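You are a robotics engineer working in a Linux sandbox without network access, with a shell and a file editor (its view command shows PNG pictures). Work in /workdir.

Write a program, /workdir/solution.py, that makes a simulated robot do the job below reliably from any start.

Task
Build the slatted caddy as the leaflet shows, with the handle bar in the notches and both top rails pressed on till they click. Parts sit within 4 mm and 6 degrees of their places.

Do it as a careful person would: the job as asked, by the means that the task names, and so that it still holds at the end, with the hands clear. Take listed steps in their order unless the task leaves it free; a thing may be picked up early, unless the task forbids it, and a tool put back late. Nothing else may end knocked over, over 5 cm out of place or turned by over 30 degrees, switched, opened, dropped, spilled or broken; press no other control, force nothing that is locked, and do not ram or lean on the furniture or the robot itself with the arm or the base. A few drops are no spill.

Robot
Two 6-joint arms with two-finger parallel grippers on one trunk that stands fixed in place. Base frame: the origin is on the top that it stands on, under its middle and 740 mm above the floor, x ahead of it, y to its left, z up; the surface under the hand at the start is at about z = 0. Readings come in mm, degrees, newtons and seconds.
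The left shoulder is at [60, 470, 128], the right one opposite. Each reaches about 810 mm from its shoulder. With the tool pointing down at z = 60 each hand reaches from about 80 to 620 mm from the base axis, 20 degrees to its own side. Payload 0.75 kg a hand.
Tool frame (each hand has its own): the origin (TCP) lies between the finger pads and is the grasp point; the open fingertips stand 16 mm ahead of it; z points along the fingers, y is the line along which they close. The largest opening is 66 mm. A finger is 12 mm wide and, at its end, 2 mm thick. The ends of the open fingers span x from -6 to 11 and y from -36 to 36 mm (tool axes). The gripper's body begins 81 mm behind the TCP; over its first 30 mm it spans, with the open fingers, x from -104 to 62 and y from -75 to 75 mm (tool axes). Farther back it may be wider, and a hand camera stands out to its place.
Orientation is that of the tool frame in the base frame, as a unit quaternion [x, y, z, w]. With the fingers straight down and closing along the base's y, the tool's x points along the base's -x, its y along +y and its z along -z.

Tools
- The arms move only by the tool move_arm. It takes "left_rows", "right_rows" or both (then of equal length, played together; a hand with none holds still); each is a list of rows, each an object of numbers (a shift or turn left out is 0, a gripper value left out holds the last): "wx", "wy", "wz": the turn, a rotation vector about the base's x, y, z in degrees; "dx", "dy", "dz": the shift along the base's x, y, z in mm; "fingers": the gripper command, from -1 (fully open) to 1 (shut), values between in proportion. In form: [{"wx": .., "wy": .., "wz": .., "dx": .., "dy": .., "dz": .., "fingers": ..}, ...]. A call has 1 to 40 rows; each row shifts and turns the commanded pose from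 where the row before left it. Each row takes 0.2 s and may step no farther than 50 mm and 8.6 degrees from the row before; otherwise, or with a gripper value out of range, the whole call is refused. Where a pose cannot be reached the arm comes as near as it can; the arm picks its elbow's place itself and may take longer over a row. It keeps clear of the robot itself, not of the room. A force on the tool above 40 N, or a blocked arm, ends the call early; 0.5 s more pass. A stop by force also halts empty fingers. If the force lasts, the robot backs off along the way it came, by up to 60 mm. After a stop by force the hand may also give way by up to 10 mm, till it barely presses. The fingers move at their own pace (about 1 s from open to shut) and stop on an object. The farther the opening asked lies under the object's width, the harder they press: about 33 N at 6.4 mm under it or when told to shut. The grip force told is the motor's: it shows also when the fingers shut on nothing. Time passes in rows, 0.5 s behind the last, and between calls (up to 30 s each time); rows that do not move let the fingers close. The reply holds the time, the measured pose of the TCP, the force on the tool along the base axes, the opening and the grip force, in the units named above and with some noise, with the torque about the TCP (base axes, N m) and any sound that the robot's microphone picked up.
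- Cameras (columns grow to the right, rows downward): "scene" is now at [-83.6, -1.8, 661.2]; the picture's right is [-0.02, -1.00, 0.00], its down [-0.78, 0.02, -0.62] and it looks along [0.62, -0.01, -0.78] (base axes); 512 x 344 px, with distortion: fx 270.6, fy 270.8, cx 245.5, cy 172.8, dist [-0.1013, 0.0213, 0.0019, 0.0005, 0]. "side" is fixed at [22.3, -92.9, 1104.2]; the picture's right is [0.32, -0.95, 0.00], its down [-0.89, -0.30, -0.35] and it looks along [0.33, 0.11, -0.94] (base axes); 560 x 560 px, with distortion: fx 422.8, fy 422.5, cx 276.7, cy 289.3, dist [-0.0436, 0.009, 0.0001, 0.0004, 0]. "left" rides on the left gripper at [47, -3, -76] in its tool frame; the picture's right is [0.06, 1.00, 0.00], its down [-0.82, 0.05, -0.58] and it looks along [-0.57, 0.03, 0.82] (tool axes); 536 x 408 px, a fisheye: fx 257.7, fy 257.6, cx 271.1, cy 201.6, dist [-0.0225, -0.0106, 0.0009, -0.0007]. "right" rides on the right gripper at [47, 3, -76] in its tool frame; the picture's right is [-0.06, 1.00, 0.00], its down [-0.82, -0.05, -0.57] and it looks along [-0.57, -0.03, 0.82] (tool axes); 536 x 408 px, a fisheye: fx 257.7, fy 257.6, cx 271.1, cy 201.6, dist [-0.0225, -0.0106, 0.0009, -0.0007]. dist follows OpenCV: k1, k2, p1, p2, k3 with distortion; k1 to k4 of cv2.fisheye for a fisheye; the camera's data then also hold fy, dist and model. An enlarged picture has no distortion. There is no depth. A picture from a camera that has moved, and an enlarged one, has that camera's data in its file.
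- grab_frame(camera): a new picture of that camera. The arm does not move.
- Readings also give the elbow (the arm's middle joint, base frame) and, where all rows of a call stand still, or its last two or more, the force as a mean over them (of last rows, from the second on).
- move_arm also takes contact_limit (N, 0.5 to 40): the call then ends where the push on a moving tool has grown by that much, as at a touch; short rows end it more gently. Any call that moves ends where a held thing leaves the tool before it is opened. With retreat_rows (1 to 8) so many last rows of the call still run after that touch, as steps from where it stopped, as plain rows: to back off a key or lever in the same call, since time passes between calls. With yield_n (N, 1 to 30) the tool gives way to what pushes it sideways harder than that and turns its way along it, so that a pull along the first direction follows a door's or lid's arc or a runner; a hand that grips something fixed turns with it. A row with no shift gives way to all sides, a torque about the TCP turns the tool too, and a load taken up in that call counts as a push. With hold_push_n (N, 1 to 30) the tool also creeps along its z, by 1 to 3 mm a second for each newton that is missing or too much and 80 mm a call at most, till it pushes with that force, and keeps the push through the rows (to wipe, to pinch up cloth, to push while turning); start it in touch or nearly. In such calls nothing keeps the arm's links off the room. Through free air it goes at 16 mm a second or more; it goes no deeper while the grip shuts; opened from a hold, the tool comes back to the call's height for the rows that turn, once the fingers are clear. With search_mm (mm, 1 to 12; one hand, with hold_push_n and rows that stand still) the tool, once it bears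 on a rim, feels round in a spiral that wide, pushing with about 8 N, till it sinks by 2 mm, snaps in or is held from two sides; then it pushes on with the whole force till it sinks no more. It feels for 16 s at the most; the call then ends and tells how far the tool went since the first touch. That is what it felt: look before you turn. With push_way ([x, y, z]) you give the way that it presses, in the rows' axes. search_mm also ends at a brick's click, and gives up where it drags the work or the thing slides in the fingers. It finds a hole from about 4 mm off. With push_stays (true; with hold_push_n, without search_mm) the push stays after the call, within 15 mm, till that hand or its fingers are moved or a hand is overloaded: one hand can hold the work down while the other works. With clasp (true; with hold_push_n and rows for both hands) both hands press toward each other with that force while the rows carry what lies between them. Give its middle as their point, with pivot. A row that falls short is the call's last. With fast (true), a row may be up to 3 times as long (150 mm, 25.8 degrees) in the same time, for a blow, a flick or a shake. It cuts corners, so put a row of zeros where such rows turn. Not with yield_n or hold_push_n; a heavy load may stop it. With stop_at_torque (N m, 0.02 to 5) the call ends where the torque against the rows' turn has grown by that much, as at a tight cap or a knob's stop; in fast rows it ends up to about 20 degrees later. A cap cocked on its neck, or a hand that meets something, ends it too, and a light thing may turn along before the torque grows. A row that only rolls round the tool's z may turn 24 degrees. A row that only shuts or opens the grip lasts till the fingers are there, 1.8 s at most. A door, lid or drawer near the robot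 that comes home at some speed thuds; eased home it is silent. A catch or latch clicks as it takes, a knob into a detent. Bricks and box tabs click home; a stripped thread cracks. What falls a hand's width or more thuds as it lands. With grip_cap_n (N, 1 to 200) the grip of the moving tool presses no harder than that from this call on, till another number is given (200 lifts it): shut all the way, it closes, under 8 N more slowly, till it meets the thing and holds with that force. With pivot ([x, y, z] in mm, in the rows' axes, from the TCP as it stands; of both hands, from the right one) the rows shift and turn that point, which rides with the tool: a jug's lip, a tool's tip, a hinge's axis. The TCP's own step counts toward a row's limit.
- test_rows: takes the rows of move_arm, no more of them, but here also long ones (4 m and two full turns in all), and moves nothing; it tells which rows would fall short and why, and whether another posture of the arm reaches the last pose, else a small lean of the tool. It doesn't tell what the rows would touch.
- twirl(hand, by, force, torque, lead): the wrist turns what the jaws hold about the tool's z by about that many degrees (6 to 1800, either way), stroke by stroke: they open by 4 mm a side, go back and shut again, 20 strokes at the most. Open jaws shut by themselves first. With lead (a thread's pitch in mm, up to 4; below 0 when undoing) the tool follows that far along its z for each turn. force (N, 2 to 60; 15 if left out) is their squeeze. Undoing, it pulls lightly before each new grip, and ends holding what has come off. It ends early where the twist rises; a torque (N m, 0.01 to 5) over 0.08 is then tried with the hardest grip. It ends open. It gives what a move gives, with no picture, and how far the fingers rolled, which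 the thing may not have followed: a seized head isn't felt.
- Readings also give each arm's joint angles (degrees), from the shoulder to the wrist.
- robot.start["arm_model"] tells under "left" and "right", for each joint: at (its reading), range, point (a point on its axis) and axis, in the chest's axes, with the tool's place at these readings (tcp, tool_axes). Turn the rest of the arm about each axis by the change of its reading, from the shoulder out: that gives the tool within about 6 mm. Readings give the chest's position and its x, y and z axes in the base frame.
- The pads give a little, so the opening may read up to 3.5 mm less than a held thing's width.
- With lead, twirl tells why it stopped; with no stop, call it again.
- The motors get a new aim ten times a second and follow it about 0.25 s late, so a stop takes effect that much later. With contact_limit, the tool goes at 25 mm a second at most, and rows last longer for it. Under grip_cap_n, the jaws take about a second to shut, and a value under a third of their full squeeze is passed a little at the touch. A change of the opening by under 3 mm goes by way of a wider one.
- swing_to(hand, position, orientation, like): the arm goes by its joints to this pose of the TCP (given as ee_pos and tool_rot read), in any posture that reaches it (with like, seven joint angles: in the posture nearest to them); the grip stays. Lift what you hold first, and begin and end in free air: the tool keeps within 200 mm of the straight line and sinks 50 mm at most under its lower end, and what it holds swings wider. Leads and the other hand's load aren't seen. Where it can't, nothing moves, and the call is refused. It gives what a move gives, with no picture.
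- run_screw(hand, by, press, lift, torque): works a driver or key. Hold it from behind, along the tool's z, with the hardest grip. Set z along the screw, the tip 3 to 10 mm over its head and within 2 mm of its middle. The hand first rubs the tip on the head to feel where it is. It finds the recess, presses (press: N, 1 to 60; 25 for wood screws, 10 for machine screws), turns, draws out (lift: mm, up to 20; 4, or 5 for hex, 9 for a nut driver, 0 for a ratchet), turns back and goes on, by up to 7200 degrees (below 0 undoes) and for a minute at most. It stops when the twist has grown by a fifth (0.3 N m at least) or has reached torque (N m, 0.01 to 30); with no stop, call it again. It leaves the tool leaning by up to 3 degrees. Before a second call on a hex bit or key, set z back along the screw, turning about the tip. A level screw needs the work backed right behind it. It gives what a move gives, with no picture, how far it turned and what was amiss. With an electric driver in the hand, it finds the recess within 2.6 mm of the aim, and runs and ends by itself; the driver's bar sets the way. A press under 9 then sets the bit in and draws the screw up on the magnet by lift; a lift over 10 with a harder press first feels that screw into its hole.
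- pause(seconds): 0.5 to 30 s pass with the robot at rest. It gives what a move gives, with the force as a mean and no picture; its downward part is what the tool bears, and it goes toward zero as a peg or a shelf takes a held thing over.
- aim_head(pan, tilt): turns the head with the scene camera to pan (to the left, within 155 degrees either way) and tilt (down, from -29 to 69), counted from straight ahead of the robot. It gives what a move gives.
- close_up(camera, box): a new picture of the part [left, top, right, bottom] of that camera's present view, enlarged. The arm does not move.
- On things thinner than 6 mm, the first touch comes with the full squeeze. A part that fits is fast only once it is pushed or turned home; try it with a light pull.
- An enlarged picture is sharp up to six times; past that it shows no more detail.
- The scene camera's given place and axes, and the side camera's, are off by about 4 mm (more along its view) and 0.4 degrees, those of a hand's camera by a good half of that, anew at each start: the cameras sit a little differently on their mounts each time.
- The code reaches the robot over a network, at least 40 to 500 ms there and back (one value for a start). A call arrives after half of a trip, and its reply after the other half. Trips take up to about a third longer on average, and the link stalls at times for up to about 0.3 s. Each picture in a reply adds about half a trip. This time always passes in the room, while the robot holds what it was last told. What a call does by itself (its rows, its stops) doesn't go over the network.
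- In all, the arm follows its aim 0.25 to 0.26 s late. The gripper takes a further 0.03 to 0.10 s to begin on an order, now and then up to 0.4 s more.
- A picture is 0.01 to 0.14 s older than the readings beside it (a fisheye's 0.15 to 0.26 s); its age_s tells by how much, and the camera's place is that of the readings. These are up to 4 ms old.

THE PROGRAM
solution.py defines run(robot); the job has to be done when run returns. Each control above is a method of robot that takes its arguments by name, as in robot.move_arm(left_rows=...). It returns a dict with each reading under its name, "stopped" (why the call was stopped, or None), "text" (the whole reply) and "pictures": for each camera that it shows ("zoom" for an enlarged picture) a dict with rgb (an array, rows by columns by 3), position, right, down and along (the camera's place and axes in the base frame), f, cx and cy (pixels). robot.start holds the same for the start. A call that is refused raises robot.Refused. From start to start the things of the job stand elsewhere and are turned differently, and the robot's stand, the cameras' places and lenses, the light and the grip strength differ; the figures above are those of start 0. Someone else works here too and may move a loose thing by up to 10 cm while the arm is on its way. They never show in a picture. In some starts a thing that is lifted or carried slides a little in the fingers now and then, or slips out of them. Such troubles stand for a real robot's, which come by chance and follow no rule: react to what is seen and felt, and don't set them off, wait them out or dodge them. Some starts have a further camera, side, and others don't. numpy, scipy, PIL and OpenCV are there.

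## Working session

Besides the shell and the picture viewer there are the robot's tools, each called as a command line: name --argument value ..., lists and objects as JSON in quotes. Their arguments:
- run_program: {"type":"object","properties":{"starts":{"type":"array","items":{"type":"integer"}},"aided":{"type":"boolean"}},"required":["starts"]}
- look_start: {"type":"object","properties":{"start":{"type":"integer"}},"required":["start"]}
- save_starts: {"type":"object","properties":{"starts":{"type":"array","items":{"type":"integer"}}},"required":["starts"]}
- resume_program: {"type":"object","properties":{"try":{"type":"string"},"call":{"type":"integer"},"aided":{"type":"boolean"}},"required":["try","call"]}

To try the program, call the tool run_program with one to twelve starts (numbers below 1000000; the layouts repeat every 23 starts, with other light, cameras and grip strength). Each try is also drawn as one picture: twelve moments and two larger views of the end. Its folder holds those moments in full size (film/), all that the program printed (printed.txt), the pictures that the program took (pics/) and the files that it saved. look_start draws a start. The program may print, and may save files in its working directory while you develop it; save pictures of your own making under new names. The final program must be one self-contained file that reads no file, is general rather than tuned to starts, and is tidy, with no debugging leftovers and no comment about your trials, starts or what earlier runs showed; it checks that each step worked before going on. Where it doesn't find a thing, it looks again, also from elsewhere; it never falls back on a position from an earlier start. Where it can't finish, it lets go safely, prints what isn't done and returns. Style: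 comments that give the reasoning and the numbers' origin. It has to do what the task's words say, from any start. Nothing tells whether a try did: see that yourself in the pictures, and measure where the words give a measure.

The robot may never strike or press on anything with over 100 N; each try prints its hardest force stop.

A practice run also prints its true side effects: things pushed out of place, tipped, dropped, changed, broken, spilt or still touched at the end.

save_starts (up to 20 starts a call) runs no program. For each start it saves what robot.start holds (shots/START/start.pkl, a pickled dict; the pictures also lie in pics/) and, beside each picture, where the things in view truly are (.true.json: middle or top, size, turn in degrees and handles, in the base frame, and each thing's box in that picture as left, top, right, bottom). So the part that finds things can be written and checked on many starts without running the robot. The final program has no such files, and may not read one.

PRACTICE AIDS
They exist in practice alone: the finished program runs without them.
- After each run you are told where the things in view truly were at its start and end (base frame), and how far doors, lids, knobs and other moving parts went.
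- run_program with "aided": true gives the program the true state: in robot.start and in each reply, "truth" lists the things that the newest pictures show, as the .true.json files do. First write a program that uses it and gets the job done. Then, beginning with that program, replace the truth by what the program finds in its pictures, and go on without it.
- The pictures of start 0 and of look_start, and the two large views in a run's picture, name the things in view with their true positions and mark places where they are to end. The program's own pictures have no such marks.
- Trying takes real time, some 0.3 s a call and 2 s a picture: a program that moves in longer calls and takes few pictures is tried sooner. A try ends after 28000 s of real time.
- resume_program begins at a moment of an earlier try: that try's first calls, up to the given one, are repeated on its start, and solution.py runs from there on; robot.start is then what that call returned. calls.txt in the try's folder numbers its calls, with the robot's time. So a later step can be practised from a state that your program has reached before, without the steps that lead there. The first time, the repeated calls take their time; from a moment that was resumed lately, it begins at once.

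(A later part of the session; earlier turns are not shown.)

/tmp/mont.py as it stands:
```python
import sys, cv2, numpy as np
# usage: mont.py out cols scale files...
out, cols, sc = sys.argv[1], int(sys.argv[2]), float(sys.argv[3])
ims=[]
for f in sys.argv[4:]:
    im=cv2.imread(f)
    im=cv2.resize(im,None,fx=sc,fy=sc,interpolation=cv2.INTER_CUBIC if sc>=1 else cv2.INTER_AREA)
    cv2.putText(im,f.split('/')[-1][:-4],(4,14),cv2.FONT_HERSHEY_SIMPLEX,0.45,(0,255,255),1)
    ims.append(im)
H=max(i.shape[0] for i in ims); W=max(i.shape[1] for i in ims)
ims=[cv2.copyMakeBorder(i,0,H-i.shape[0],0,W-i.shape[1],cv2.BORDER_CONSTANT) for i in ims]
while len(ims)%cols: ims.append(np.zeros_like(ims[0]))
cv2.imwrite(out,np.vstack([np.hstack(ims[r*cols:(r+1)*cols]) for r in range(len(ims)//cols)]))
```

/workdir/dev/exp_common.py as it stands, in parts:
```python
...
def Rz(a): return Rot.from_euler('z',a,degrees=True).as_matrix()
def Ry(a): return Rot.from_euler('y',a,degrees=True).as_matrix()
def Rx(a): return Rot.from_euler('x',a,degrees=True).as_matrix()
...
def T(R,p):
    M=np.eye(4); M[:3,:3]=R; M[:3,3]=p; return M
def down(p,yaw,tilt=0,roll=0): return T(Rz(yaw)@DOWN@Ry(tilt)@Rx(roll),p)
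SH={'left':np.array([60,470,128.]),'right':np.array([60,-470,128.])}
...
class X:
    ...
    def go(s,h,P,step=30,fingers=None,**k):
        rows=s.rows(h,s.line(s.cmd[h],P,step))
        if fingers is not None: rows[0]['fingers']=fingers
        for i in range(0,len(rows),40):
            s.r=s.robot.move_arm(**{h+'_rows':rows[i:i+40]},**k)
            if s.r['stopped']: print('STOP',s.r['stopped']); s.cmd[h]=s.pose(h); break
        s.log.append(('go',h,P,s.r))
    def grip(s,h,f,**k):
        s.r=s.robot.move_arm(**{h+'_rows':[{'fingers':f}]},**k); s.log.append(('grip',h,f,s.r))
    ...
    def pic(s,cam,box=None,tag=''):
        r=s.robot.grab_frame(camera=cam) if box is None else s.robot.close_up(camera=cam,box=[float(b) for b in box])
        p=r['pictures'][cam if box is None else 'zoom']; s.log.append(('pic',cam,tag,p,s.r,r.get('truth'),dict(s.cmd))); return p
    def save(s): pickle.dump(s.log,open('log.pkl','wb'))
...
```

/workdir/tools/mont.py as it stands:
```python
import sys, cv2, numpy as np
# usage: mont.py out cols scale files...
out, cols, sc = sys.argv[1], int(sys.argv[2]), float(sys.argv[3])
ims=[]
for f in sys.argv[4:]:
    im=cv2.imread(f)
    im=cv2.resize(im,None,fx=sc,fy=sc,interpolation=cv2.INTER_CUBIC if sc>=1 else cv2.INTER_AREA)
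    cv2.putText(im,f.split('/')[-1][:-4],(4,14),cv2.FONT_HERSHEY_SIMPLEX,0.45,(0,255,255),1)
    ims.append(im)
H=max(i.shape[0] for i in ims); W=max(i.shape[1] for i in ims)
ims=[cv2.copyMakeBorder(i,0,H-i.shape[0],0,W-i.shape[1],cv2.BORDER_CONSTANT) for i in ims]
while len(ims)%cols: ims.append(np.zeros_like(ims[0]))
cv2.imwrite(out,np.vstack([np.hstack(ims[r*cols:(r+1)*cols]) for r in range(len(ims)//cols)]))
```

View /tmp/m1.png

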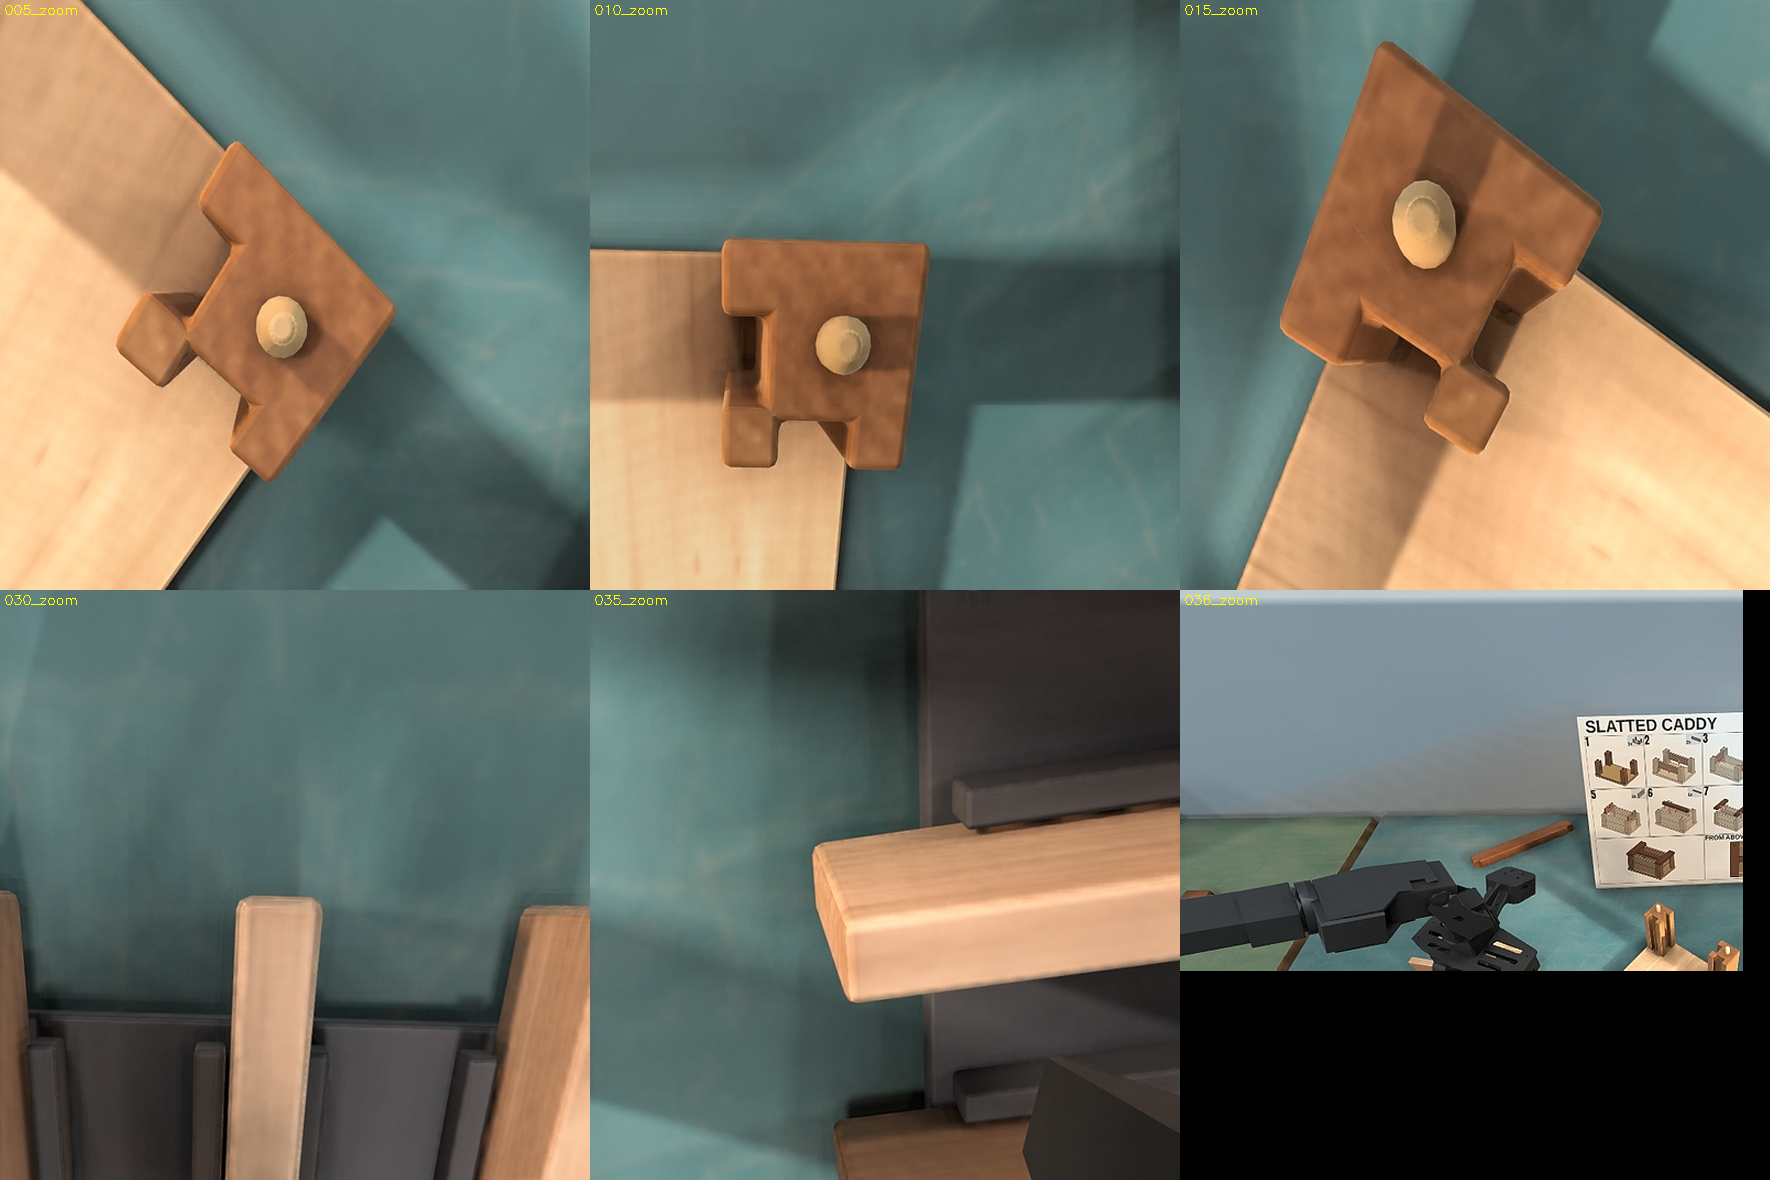

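```bash
cd /workdir; cat > dev/vis0.py <<'E'
# calibration-time vision helpers
import numpy as np, cv2, pickle, itertools
from scipy.spatial.transform import Rotation as Rot
from scipy.optimize import least_squares
from exp_common import *
def se3(v): return T(Rot.from_rotvec(v[3:6],degrees=True).as_matrix(),v[:3])
def inv(M):
    R=M[:3,:3].T; return T(R,-R@M[:3,3])
def ap(M,P): return P@M[:3,:3].T+M[:3,3]
def camT(p):
    R=np.array([p['right'],p['down'],p['along']]).T; u,_,v=np.linalg.svd(R); return T(u@v,p['position'])
def inside(P,B): return ((P[:,None]>B[None,:,0])&(P[:,None]<B[None,:,1])).all(2).any(1)
class Shape:
    def __init__(s,B,step=3,r=1.0,topo=None):
        B=np.sort(np.array(B,float),axis=1); s.B=B; s.r=r
        if topo is None:
            rows=[]
            for b in range(len(B)):
                for a in range(3):
                    L=B[b,1,a]-B[b,0,a]
                    if L<4: continue
                    n=max(1,int((L-3)/step)); 
                    for i,j in itertools.product((0,1),(0,1)):
                        for f in (np.arange(n)+.5)/n: rows.append((b,a,i,j,(1.5+f*(L-3))/L))
            topo=np.array(rows); s.make(topo)
            k=np.array([inside(s.P+.2*(u*s.n1+v*s.n2),B) for u,v in ((1,-1),(-1,1),(1,1))])
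            convex=k.sum(0)==0; concave=(k.sum(0)==2)&k[2]
            topo=np.c_[topo,convex,np.where(concave&k[0],-1,1),np.where(concave&k[1],-1,1)][convex|concave]
        s.topo=topo; s.make(topo); s.convex=topo[:,5]>0
        s.n1=s.n1*np.where(s.convex,1,topo[:,6])[:,None]; s.n2=s.n2*np.where(s.convex,1,topo[:,7])[:,None]
    def make(s,topo):
        b,a,i,j=topo[:,:4].astype(int).T; f=topo[:,4]; B=s.B; I=np.eye(3); a1=(a+1)%3; a2=(a+2)%3
        s.t=I[a]; s.n1=I[a1]*(2*i-1)[:,None]; s.n2=I[a2]*(2*j-1)[:,None]
        s.P=I[a]*(B[b,0,a]*(1-f)+B[b,1,a]*f)[:,None]+I[a1]*B[b,i,a1][:,None]+I[a2]*B[b,j,a2][:,None]
    def outline(s,eye):
        d=eye-s.P; d/=np.linalg.norm(d,axis=1)[:,None]
        c1=(d*s.n1).sum(1); c2=(d*s.n2).sum(1)
        sil=s.convex&(c1*c2<0); front=np.where(s.convex,(c1>0)|(c2>0),(c1>0)&(c2>0))
        m=np.abs(c2)[:,None]*s.n1+np.abs(c1)[:,None]*s.n2; m/=np.linalg.norm(m,axis=1)[:,None]+1e-9
        m=np.where(sil[:,None],m,(s.n1+s.n2)*.7071)
        P=np.where(s.convex[:,None],s.P+s.r*(m-s.n1-s.n2),s.P)
        return P,m,sil,front,c1,c2
def hidden(P,eye,B):
    d=(eye-P); d[np.abs(d)<1e-9]=1e-9
    a=(B[None,:,0]-P[:,None])/d[:,None]; b=(B[None,:,1]-P[:,None])/d[:,None]
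    lo=np.minimum(a,b).max(2); hi=np.maximum(a,b).min(2)
    return ((lo<hi)&(hi>0)&(lo<1)).any(1)
def px(p,Xc): return Xc[:,:2]/np.maximum(Xc[:,2:],1e-3)*p['f']+[p['cx'],p['cy']]
def feat(p):
    if 'F' not in p:
        L=np.log(cv2.GaussianBlur(p['rgb'].astype(np.float32),(0,0),.7)+12)
        p['F']=np.dstack([L.mean(2)*.7,(L[...,0]-L[...,2])*1.0,(L[...,0]-L[...,1])*1.0])
    return p['F']
def visible(p,sh,M):
    eye=inv(M)[:3,3]; P,m,sil,front,c1,c2=sh.outline(eye)
    Xc=ap(M,P); uv=px(p,Xc); H,W=p['rgb'].shape[:2]
    ok=front&(Xc[:,2]>20)&(uv[:,0]>3)&(uv[:,0]<W-4)&(uv[:,1]>3)&(uv[:,1]<H-4)
    i=np.flatnonzero(ok); i=i[~hidden(sh.P[i]+.3*(sh.n1[i]+sh.n2[i]),eye,sh.B)]
    t=px(p,ap(M,P[i]+.5*sh.t[i]))-uv[i]; ln=np.linalg.norm(t,axis=1); t/=ln[:,None]+1e-9
    n=np.c_[-t[:,1],t[:,0]]; o=px(p,ap(M,P[i]+.5*m[i]))-uv[i]; n*=np.where((n*o).sum(1)<0,-1,1)[:,None]
    return i,uv[i],n,sil[i]
def search(p,uv,n,L,darkmask=True):
    F=feat(p); s=np.arange(-L-2,L+2.01,.5); t=np.c_[n[:,1],-n[:,0]]; prof=0
    for k in (-1.5,0,1.5):
        g=(uv[:,None]+s[None,:,None]*n[:,None]+k*t[:,None]).astype(np.float32)
        prof=prof+cv2.remap(F,g[...,0],g[...,1],cv2.INTER_LINEAR,borderMode=cv2.BORDER_REPLICATE)/3
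    G=np.linalg.norm(prof[:,2:]-prof[:,:-2],axis=2); s=s[1:-1]
    pk=np.zeros_like(G); pk[:,1:-1]=np.where((G[:,1:-1]>G[:,:-2])&(G[:,1:-1]>=G[:,2:]),G[:,1:-1],0)
    k=np.clip((np.sqrt(pk)*np.exp(-.5*(s/(L*.8))**2)).argmax(1),1,len(s)-2); r=np.arange(len(k))
    a,b,c=G[r,k-1],G[r,k],G[r,k+1]; off=s[k]+.5*np.clip(.5*(a-c)/np.minimum(a-2*b+c,-1e-6),-1,1)
    return off,pk[r,k]
def draw(p,uv,col=(0,255,0),sc=2,im=None):
    if im is None: im=cv2.resize(p['rgb'][...,::-1].copy(),None,fx=sc,fy=sc,interpolation=cv2.INTER_CUBIC)
    for u in uv: cv2.circle(im,(int(round((u[0]+.5)*sc-.5)),int(round((u[1]+.5)*sc-.5))),1,col,-1)
    return im
def base_boxes(g):
    px_,py_,w,gw,gdx,gdy,H,h,LX,LY=g
    B=[[(-LX,-LY,0),(LX,LY,h)]]
    for sx in (-1,1):
        for sy in (-1,1):
            def bx(x0,x1,y0,y1): B.append([(sx*(px_+x0),sy*(py_+y0),h),(sx*(px_+x1),sy*(py_+y1),H)])
            bx(-w+gdx,w,-w+gdy,w); bx(-w,-w+gdx,gw,w); bx(gw,w,-w,-w+gdy); bx(-w,-gw,-w,-gw)
    return B
def icp(p,sh,M,Ls=(24,16,10,6,4,3,2,2),extra=None):
    for L in Ls:
        i,uv,n,sil=visible(p,sh,M); off,g=search(p,uv,n,L); tgt=uv+off[:,None]*n
        P=sh.outline(inv(M)[:3,3])[0][i]; w=np.clip(g/.08,0,1)*np.where(sil,1,.5)
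        c=P.mean(0); C=T(np.eye(3),c)
        f=lambda v: np.r_[w*((px(p,ap(M@C@se3(v)@inv(C),P))-tgt)*n).sum(1),v*L*.05]
        v=least_squares(f,np.zeros(6),loss='cauchy',f_scale=L/5,max_nfev=15).x; M=M@C@se3(v)@inv(C)
    return M
E
cat > /tmp/a.py <<'E'
import sys; sys.path.insert(0,'/workdir/dev')
from vis0 import *
log=pickle.load(open('/workdir/runs/005_start0/log.pkl','rb'))
pics=[l for l in log if l[0]=='pic' and 'model' not in l[3]]
p=[l[3] for l in pics if l[2]=='d'][0]
g=[100,62,18,7,8,8,107,14,120,82]
sh=Shape(base_boxes(g)); W=T(Rz(142),[249,59,0])
M=inv(camT(p))@W
im=draw(p,visible(p,sh,M)[1],(0,0,255))
M=icp(p,sh,M)
im=draw(p,visible(p,sh,M)[1],im=im); cv2.imwrite('/tmp/m1.png',im)
E
python3 /tmp/a.py
```

```text
(no output)
```

View /tmp/m1.png

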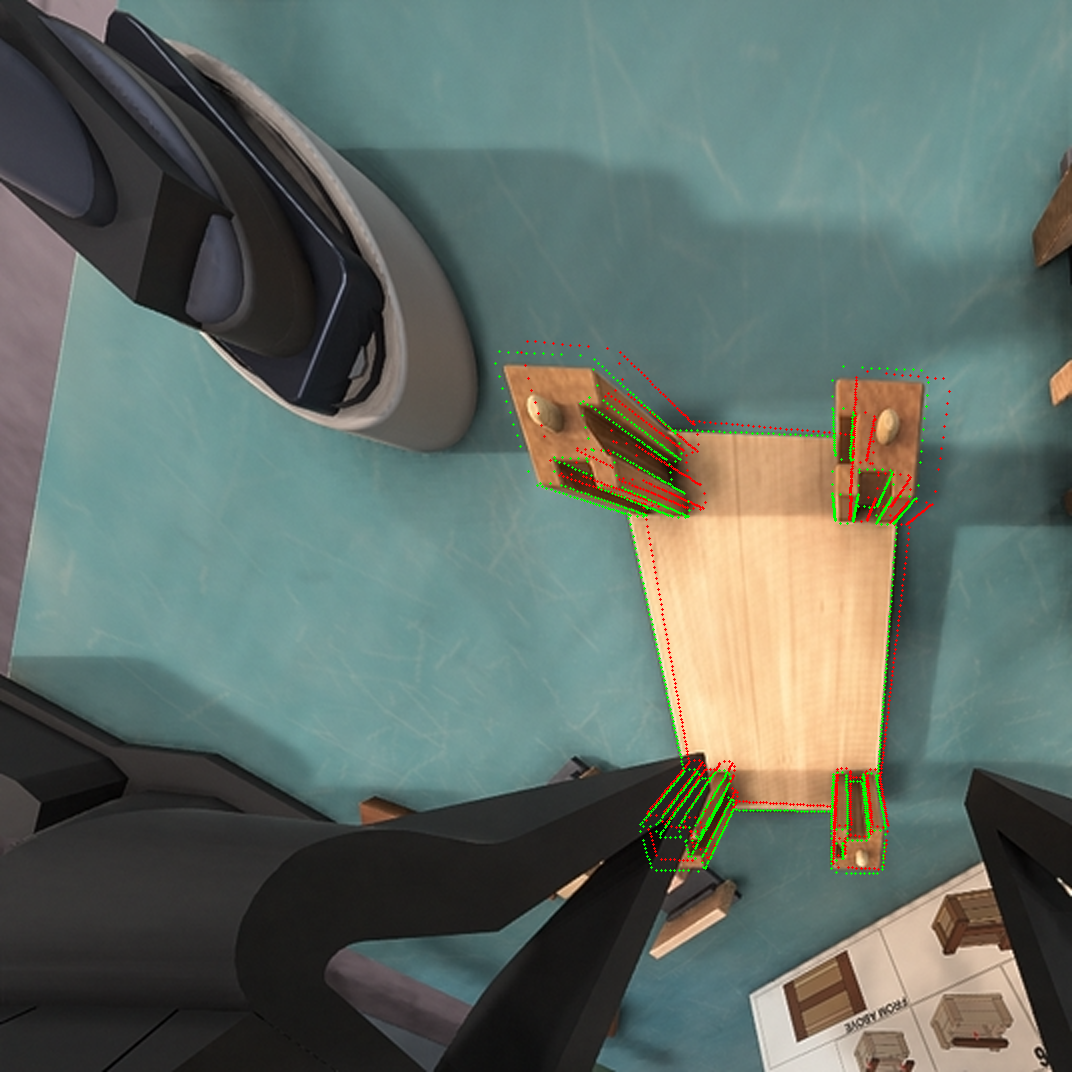

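```bash
cd /workdir; cat >> dev/vis0.py <<'E'
import json
def loadpic(f):
    p={k:(np.array(v) if isinstance(v,list) else v) for k,v in json.load(open(f[:-4]+'.json')).items()}
    p['rgb']=cv2.imread(f)[...,::-1].copy(); return p
def calib(views,mk,g,free,Ls=(8,6,4,3,2,2,2),step=2,r=1.0,silw=1,crw=.5):
    # views: list of [pic, M]; g: params, last one is bevel radius
    g=np.array(g,float); topo=Shape(mk(g[:-1]),step).topo
    for L in Ls:
        sh=Shape(mk(g[:-1]),r=g[-1],topo=topo); obs=[]
        for p,M in views:
            i,uv,n,sil=visible(p,sh,M); z=ap(M,sh.P[i])[:,2]; k=max(1,np.median(p['f']/z)/2.5)
            off,gr=search(p,uv,n,L*k); obs.append((i,uv+off[:,None]*n,n,np.clip(gr/.08,0,1)*np.where(sil,silw,crw)/k))
        def f(v):
            gg=g.copy(); gg[free]+=v[:len(free)]; s=Shape(mk(gg[:-1]),r=gg[-1],topo=topo); out=[v*.02]
            for j,((p,M),(i,tgt,n,w)) in enumerate(zip(views,obs)):
                M2=M@se3(v[len(free)+6*j:][:6]); P=s.outline(inv(M2)[:3,3])[0][i]
                out.append(w*((px(p,ap(M2,P))-tgt)*n).sum(1))
            return np.concatenate(out)
        res=least_squares(f,np.zeros(len(free)+6*len(views)),loss='cauchy',f_scale=L/5,max_nfev=12); v=res.x
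        g[free]+=v[:len(free)]
        for j,vw in enumerate(views): vw[1]=vw[1]@se3(v[len(free)+6*j:][:6])
        print(L,g,np.median(np.abs(res.fun)))
    return g,Shape(mk(g[:-1]),r=g[-1],topo=topo)
E
cat > /tmp/a.py <<'E'
import sys; sys.path.insert(0,'/workdir/dev')
from vis0 import *
log=pickle.load(open('/workdir/runs/005_start0/log.pkl','rb'))
pics={l[2]:l[3] for l in log if l[0]=='pic' and 'model' not in l[3]}
g=[100,62,18,7,8,8,104,12,120,82,1.0]
sh=Shape(base_boxes(g[:-1])); W=T(Rz(142),[249,59,0])
views=[]
for p in [loadpic('runs/003_start0/pics/006_zoom.png'),loadpic('runs/003_start0/pics/011_zoom.png'),pics['d']]:
    views.append([p,icp(p,sh,inv(camT(p))@W)])
g,sh=calib(views,base_boxes,g,[0,1,2,3,4,5,6,7,9,10])
D=views[2][1]@inv(W)@camT(pics['d'])
print(D)
for t in 'abc':
    p=pics[t]; M=D@inv(camT(p))@W
    views.append([p,icp(p,sh,M,Ls=(60,40,30,20,14,8,5))])
g,sh=calib(views,base_boxes,g,[0,1,2,3,4,5,6,7,9,10])
ims=[cv2.resize(draw(p,visible(p,sh,M)[1]),None,fx=.6,fy=.6,interpolation=cv2.INTER_AREA) for p,M in views]
for k,im in enumerate(ims): cv2.imwrite(f'/tmp/o{k}.png',im)
for p,M in views:
    E=inv(camT(p))@W@inv(M); print(E[:3,3],Rot.from_matrix(E[:3,:3]).as_rotvec(degrees=True))
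E
time python3 /tmp/a.py; python3 tools/mont.py /tmp/m1.png 3 0.9 /tmp/o[0-5].png
```

```text
8 [ 99.41  61.76  16.73   6.89   7.72   7.21  97.66   4.8  120.    82.81   0.1 ] 0.3833065086420137
6 [ 99.35  61.73  16.61   6.9    7.71   7.39  97.82   4.26 120.    82.83  -0.07] 0.3346730293820915
4 [ 99.34  61.72  16.47   6.99   7.73   7.37  97.7    4.06 120.    82.78  -0.51] 0.2987494594136323
3 [ 99.35  61.73  16.37   7.07   7.75   7.36  97.64   3.82 120.    82.75  -0.84] 0.2732681773886206
2 [ 99.35  61.75  16.25   7.18   7.76   7.27  97.3    3.16 120.    82.72  -1.28] 0.24276527631537065
2 [ 99.36  61.78  16.04   7.4    7.7    7.21  97.32   3.1  120.    82.6   -2.09] 0.2323155686234224
2 [ 99.35  61.79  15.97   7.49   7.58   7.21  97.45   3.15 120.    82.56  -2.37] 0.22423142491924578
[[  1.     0.04   0.01  -2.21]
 [ -0.04   1.     0.01   4.41]
 [ -0.01  -0.01   1.   -10.39]
 [  0.     0.     0.     1.  ]]
8 [ 99.33  61.76  16.63   6.94   7.59   7.31  98.86   5.1  120.    82.71   0.16] 0.3762489794387871
6 [ 99.35  61.75  16.68   6.93   7.63   7.36  98.83   4.92 120.    82.82   0.36] 0.3332429601682293
4 [ 99.35  61.74  16.68   6.94   7.64   7.36  98.83   4.92 120.    82.82   0.37] 0.3153576957369852
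3 [ 99.35  61.74  16.56   7.03   7.62   7.35  98.82   4.6  120.    82.79  -0.08] 0.28017439819155254
2 [ 99.33  61.72  16.5    7.08   7.57   7.41  98.46   3.77 120.    82.82  -0.29] 0.2593126747265667
2 [ 99.33  61.73  16.43   7.13   7.49   7.44  98.42   3.65 120.    82.8   -0.53] 0.2595058305677519
2 [ 99.31  61.73  16.43   7.11   7.46   7.46  98.45   3.62 120.    82.79  -0.51] 0.2535390021998648
[-2.23  3.15 11.79] [-0.89  0.14 -0.19]
[ 2.13  1.24 11.25] [ 0.13 -0.   -0.03]
[ 1.74 -5.06  9.57] [ 0.42 -0.25  2.26]
[ 2.21 -5.97 10.95] [ 0.21 -0.45  2.59]
[ 1.77 -5.46 10.08] [ 0.4  -0.42  3.45]
[ 5.24 -3.02  8.16] [ 1.28 -1.08  1.41]
real	0m20.103s
user	0m30.183s
sys	0m0.132s
```

View /tmp/m1.png

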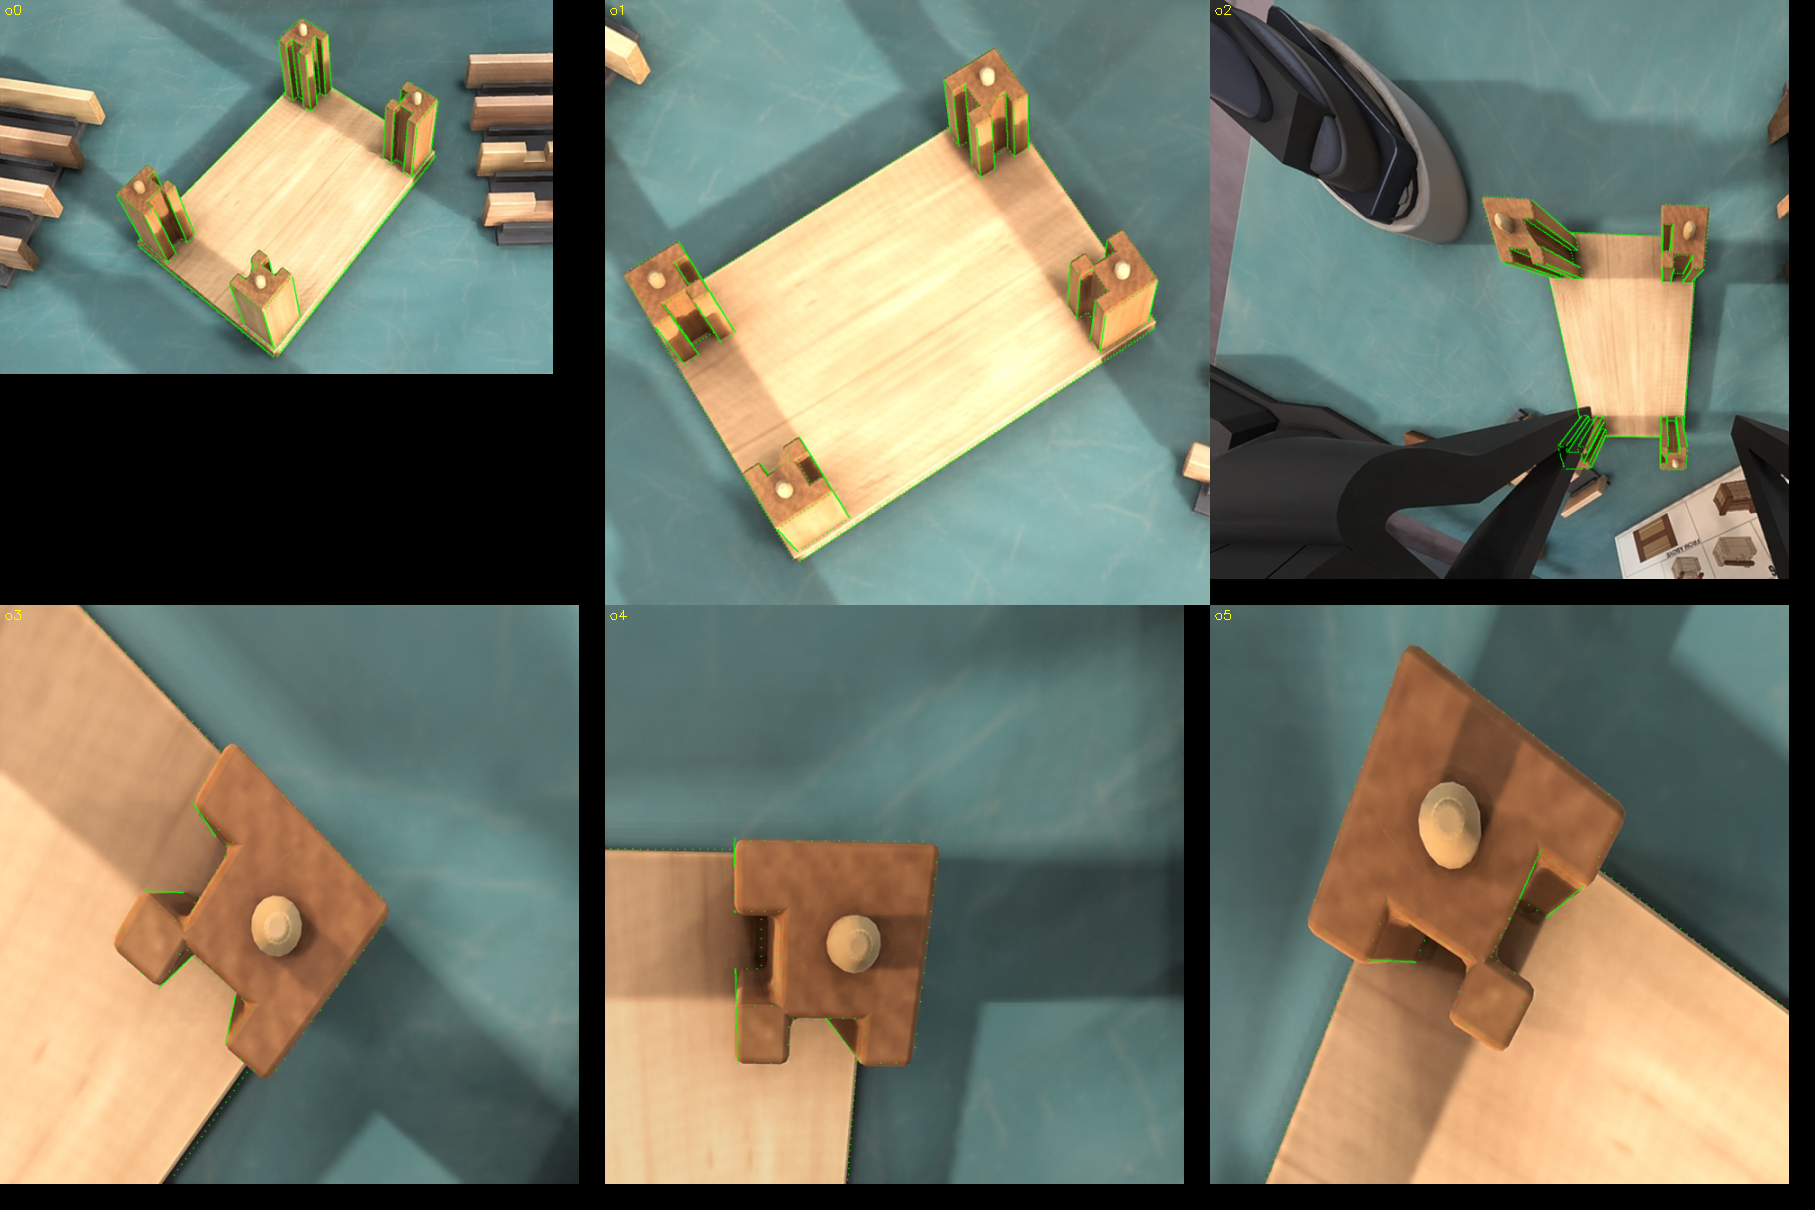

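```bash
cd /workdir; cat > solution.py <<'E'
import sys; sys.path.insert(0,'/workdir/dev')
from exp_common import *
def run(robot):
    x=X(robot); h='left'
    try:
        B=np.array([249,59,60.])
        raw={k:robot.start['pictures'][k] for k in SH}
        def shot(tag):
            x.pic(h,[110,0,430,260],tag=tag)
        def series(poses):
            for P in poses:
                x.go(h,P); shot('pose')
            P=poses[0]; x.go(h,P); shot('rep')
            for d in ([12,0,0],[-12,0,0],[0,12,0],[0,-12,0],[0,0,12],[0,0,-12]):
                Q=P.copy(); Q[:3,3]+=d; x.go(h,Q); x.go(h,P); shot('rep')
            for R in (Rz(4),Rz(-4),Rx(4),Rx(-4),Ry(4),Ry(-4)):
                Q=P.copy(); Q[:3,:3]=R@Q[:3,:3]; x.go(h,Q); x.go(h,P); shot('rep')
        series([down([240,100,200],-38),down([240,100,260],-38),down([240,100,160],-38),down([270,130,200],-90),down([280,110,200],-150),down([210,70,200],10),down([200,30,180],50),down([230,130,200],-38,-20),down([290,50,200],-38,20),down([200,-10,170],-38)])
        x.go(h,down([250,300,250],0))
        h='right'
        x.go(h,down([350,-400,260],0))
        series([down([240,-10,200],60),down([240,-20,260],60),down([240,0,160],60),down([270,0,200],130),down([200,0,200],10),down([240,-40,200],90,-20),down([220,30,170],50)])
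        x.go(h,down([300,-350,260],0))
        h='left'
        x.go(h,down([208,170,220],-38))
        x.go(h,down([208,170,150],-38))
        x.go(h,down([208,170,88],-38),step=10,contact_limit=15)
        x.grip(h,1)
        x.go(h,down([190,150,88],-38+20),step=4)
        x.go(h,down([205,110,88],-38+45),step=4)
        x.go(h,down([255,110,88],-38+45),step=4)
        x.grip(h,-1)
        x.go(h,down([255,110,220],7))
    finally: x.save()
E
```

```text
(no output)
```

run_program --starts '[0]'

```text
start 0: the program ran to its end; ended at 138 s after 122 calls; force stops 0; side effects: none; picture: runs/006_start0/film.png
truly, at the start (base frame, mm): caddy base middle [249.0, 59.0, 59.0], turned 142.0 degrees; long side slat middle [205.0, 372.0, 31.0], turned -101.0 degrees; plain end slat middle [378.0, -170.0, 31.0], turned -90.0 degrees; long side slat middle [256.0, 362.0, 31.0], turned -101.0 degrees; plain end slat middle [326.0, -170.0, 31.0], turned -90.0 degrees; long side slat middle [307.0, 352.0, 31.0], turned -101.0 degrees; notched end slat middle [274.0, -170.0, 31.0], turned -90.0 degrees; long side slat middle [358.0, 342.0, 31.0], turned -101.0 degrees; notched end slat middle [222.0, -170.0, 31.0], turned -90.0 degrees; handle bar middle [640.0, 339.0, 9.0], turned -58.0 degrees; top rail middle [196.0, -295.0, 8.0], turned 113.0 degrees; top rail middle [411.0, -397.0, 8.0], turned 34.0 degrees; slat holder middle [282.0, 357.0, 10.0], turned -101.0 degrees; slat holder middle [300.0, -170.0, 10.0], turned -90.0 degrees
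truly, at the end (base frame, mm): caddy base middle [342.0, 47.0, 59.0], turned 178.0 degrees; long side slat middle [205.0, 372.0, 31.0], turned -101.0 degrees; plain end slat middle [378.0, -170.0, 31.0], turned -90.0 degrees; long side slat middle [256.0, 362.0, 31.0], turned -101.0 degrees; plain end slat middle [326.0, -170.0, 31.0], turned -90.0 degrees; long side slat middle [307.0, 352.0, 31.0], turned -101.0 degrees; notched end slat middle [274.0, -170.0, 31.0], turned -90.0 degrees; long side slat middle [358.0, 342.0, 31.0], turned -101.0 degrees; notched end slat middle [222.0, -170.0, 31.0], turned -90.0 degrees; handle bar middle [640.0, 339.0, 9.0], turned -58.0 degrees; top rail middle [196.0, -295.0, 8.0], turned 113.0 degrees; top rail middle [411.0, -397.0, 8.0], turned 34.0 degrees; slat holder middle [300.0, -170.0, 10.0], turned -90.0 degrees; slat holder middle [282.0, 357.0, 10.0], turned -101.0 degrees; leaflet middle [617.0, -31.0, 133.0], turned -88.0 degrees
```

```bash
cd /workdir; cat >> dev/vis0.py <<'E'
def search2(p,uv,n,L,free):
    # free: outline against something that is not wood
    if 'F2' not in p:
        I=cv2.GaussianBlur(p['rgb'].astype(np.float32),(0,0),.7); S=I.sum(2)+45
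        p['F2']=np.dstack([np.log(S)*.6,(1.5*I[...,0]-.75*I[...,1]-.75*I[...,2])/S*3,I.max(2)])
    F=p['F2']; s=np.arange(-L-2,L+2.01,.5); t=np.c_[n[:,1],-n[:,0]]; prof=0
    for k in (-1.5,0,1.5):
        g=(uv[:,None]+s[None,:,None]*n[:,None]+k*t[:,None]).astype(np.float32)
        prof=prof+cv2.remap(F,g[...,0],g[...,1],cv2.INTER_LINEAR,borderMode=cv2.BORDER_REPLICATE)/3
    D=prof[:,2:]-prof[:,:-2]; s=s[1:-1]
    G=np.where(free[:,None],np.maximum(0,-D[...,1]),np.hypot(D[...,0],D[...,1]))
    pk=np.zeros_like(G); pk[:,1:-1]=np.where((G[:,1:-1]>G[:,:-2])&(G[:,1:-1]>=G[:,2:]),G[:,1:-1],0)
    k=np.clip((np.sqrt(pk)*np.exp(-.5*(s/(L*.8))**2)).argmax(1),1,len(s)-2); r=np.arange(len(k))
    a,b,c=G[r,k-1],G[r,k],G[r,k+1]; off=s[k]+.5*np.clip(.5*(a-c)/np.minimum(a-2*b+c,-1e-6),-1,1)
    dark=prof[...,2].min(1)<45
    return off,pk[r,k]*~dark
def match(p,sh,M,L):
    i,uv,n,sil=visible(p,sh,M); eye=inv(M)[:3,3]; P,m=sh.outline(eye)[:2]; P=P[i]; Q=P+1.2*m[i]
    free=sil&~hidden(Q,2*Q-eye,sh.B) if False else sil&~np.array(hidden2(Q,Q-eye,sh.B))
    off,g=search2(p,uv,n,L,free)
    return i,P,uv+off[:,None]*n,n,np.clip(g/.08,0,1)*np.where(free,1,np.where(sil,.6,.35))
def hidden2(P,d,B):
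    d=d.copy(); d[np.abs(d)<1e-9]=1e-9
    a=(B[None,:,0]-P[:,None])/d[:,None]; b=(B[None,:,1]-P[:,None])/d[:,None]
    lo=np.minimum(a,b).max(2); hi=np.maximum(a,b).min(2)
    return ((lo<hi)&(hi>0)).any(1)
def icp(p,sh,M,Ls=(24,16,10,6,4,3,2,2)):
    for L in Ls:
        i,P,tgt,n,w=match(p,sh,M,L); C=T(np.eye(3),P.mean(0))
        f=lambda v: np.r_[w*((px(p,ap(M@C@se3(v)@inv(C),P))-tgt)*n).sum(1),v*L*.05]
        v=least_squares(f,np.zeros(6),loss='cauchy',f_scale=L/5,max_nfev=15).x; M=M@C@se3(v)@inv(C)
    return M
def calib(views,mk,g,free,Ls=(6,4,3,2,2),step=2):
    g=np.array(g,float); topo=Shape(mk(g[:-1]),step).topo
    for L in Ls:
        sh=Shape(mk(g[:-1]),r=g[-1],topo=topo); obs=[]
        for p,M in views:
            k=max(1,p['f']/M[2,3]/3)
            i,P,tgt,n,w=match(p,sh,M,L*k); obs.append((i,tgt,n,w/k))
        def f(v):
            gg=g.copy(); gg[free]+=v[:len(free)]; s=Shape(mk(gg[:-1]),r=gg[-1],topo=topo); out=[v*.02]
            for j,((p,M),(i,tgt,n,w)) in enumerate(zip(views,obs)):
                M2=M@se3(v[len(free)+6*j:][:6]); P=s.outline(inv(M2)[:3,3])[0][i]
                out.append(w*((px(p,ap(M2,P))-tgt)*n).sum(1))
            return np.concatenate(out)
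        res=least_squares(f,np.zeros(len(free)+6*len(views)),loss='cauchy',f_scale=L/5,max_nfev=8); v=res.x
        g[free]+=v[:len(free)]
        for j,vw in enumerate(views): vw[1]=vw[1]@se3(v[len(free)+6*j:][:6])
        print(L,g,np.median(np.abs(res.fun[res.fun!=0])))
    return g,Shape(mk(g[:-1]),r=g[-1],topo=topo)
def vec(E): return np.r_[E[:3,3],Rot.from_matrix(E[:3,:3]).as_rotvec(degrees=True)]
E
cat > /tmp/a.py <<'E'
import sys; sys.path.insert(0,'/workdir/dev')
from vis0 import *
log=pickle.load(open('/workdir/runs/006_start0/log.pkl','rb'))
pics=[l for l in log if l[0]=='pic']
g=[99.5,62,17,7,8,8,107,14,120,82,1.0]
sh=Shape(base_boxes(g[:-1])); W=T(Rz(142),[249,59,0])
views=[]
for p in [loadpic('runs/003_start0/pics/006_zoom.png'),loadpic('runs/003_start0/pics/011_zoom.png')]+[pics[k][3] for k in (0,1,3,4,5,6,23,24,26,27)]:
    views.append([p,icp(p,sh,inv(camT(p))@W)])
g,sh=calib(views,base_boxes,g,[0,1,2,3,4,5,6,7,9])
ims=[cv2.resize(draw(p,visible(p,sh,M)[1]),None,fx=.5,fy=.5,interpolation=cv2.INTER_AREA) for p,M in views]
for k,im in enumerate(ims): cv2.imwrite(f'/tmp/o{k:02d}.png',im)
for p,M in views: print(vec(W@inv(M)@inv(camT(p))@T(np.eye(3),p['position']))-np.r_[p['position'],0,0,0])
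E
time python3 /tmp/a.py; python3 tools/mont.py /tmp/m1.png 4 0.8 /tmp/o[01][0-9].png
```

```text
6 [ 99.61  61.88  16.88   6.66   7.85   7.64 103.16  12.78 120.    82.56   1.  ] 0.26316580430931674
4 [ 99.58  61.85  16.86   6.58   7.85   7.63 102.33  12.06 120.    82.64   1.  ] 0.2144451820392378
3 [ 99.67  61.89  16.87   6.58   7.86   7.61 103.76  13.84 120.    82.55   1.  ] 0.18946137680775196
2 [ 99.7   61.9   16.88   6.57   7.84   7.59 104.5   14.8  120.    82.49   1.  ] 0.168452750899977
2 [ 99.7   61.9   16.88   6.57   7.84   7.59 104.5   14.8  120.    82.49   1.  ] 0.16890715183855165
[-1.38  0.23 -5.68 -0.06  0.44  0.08]
[ 1.19 -2.21 -2.48  0.06 -0.21  0.04]
[ 3.87  3.77 -4.06  0.64  0.18 -1.96]
[ 4.29  3.63 -4.72  0.58  0.15 -1.9 ]
[ 4.95  0.32 -3.71  0.6   0.32 -2.07]
[ 1.96 -2.21 -4.04  0.31  0.17 -1.91]
[ 2.3   4.13 -3.66  0.79  0.39 -1.82]
[-0.88  3.52 -4.95  0.87  0.23 -2.02]
[-7.06  3.43 -5.15  2.78  0.57  1.79]
[-6.08  3.33 -5.86  2.9   0.55  2.12]
[ 9.42 -4.   -3.15  2.86  2.47  1.64]
[ 22.4  -14.32   3.21   5.44   5.78   4.43]
real	0m35.617s
user	0m41.385s
sys	0m0.812s
```

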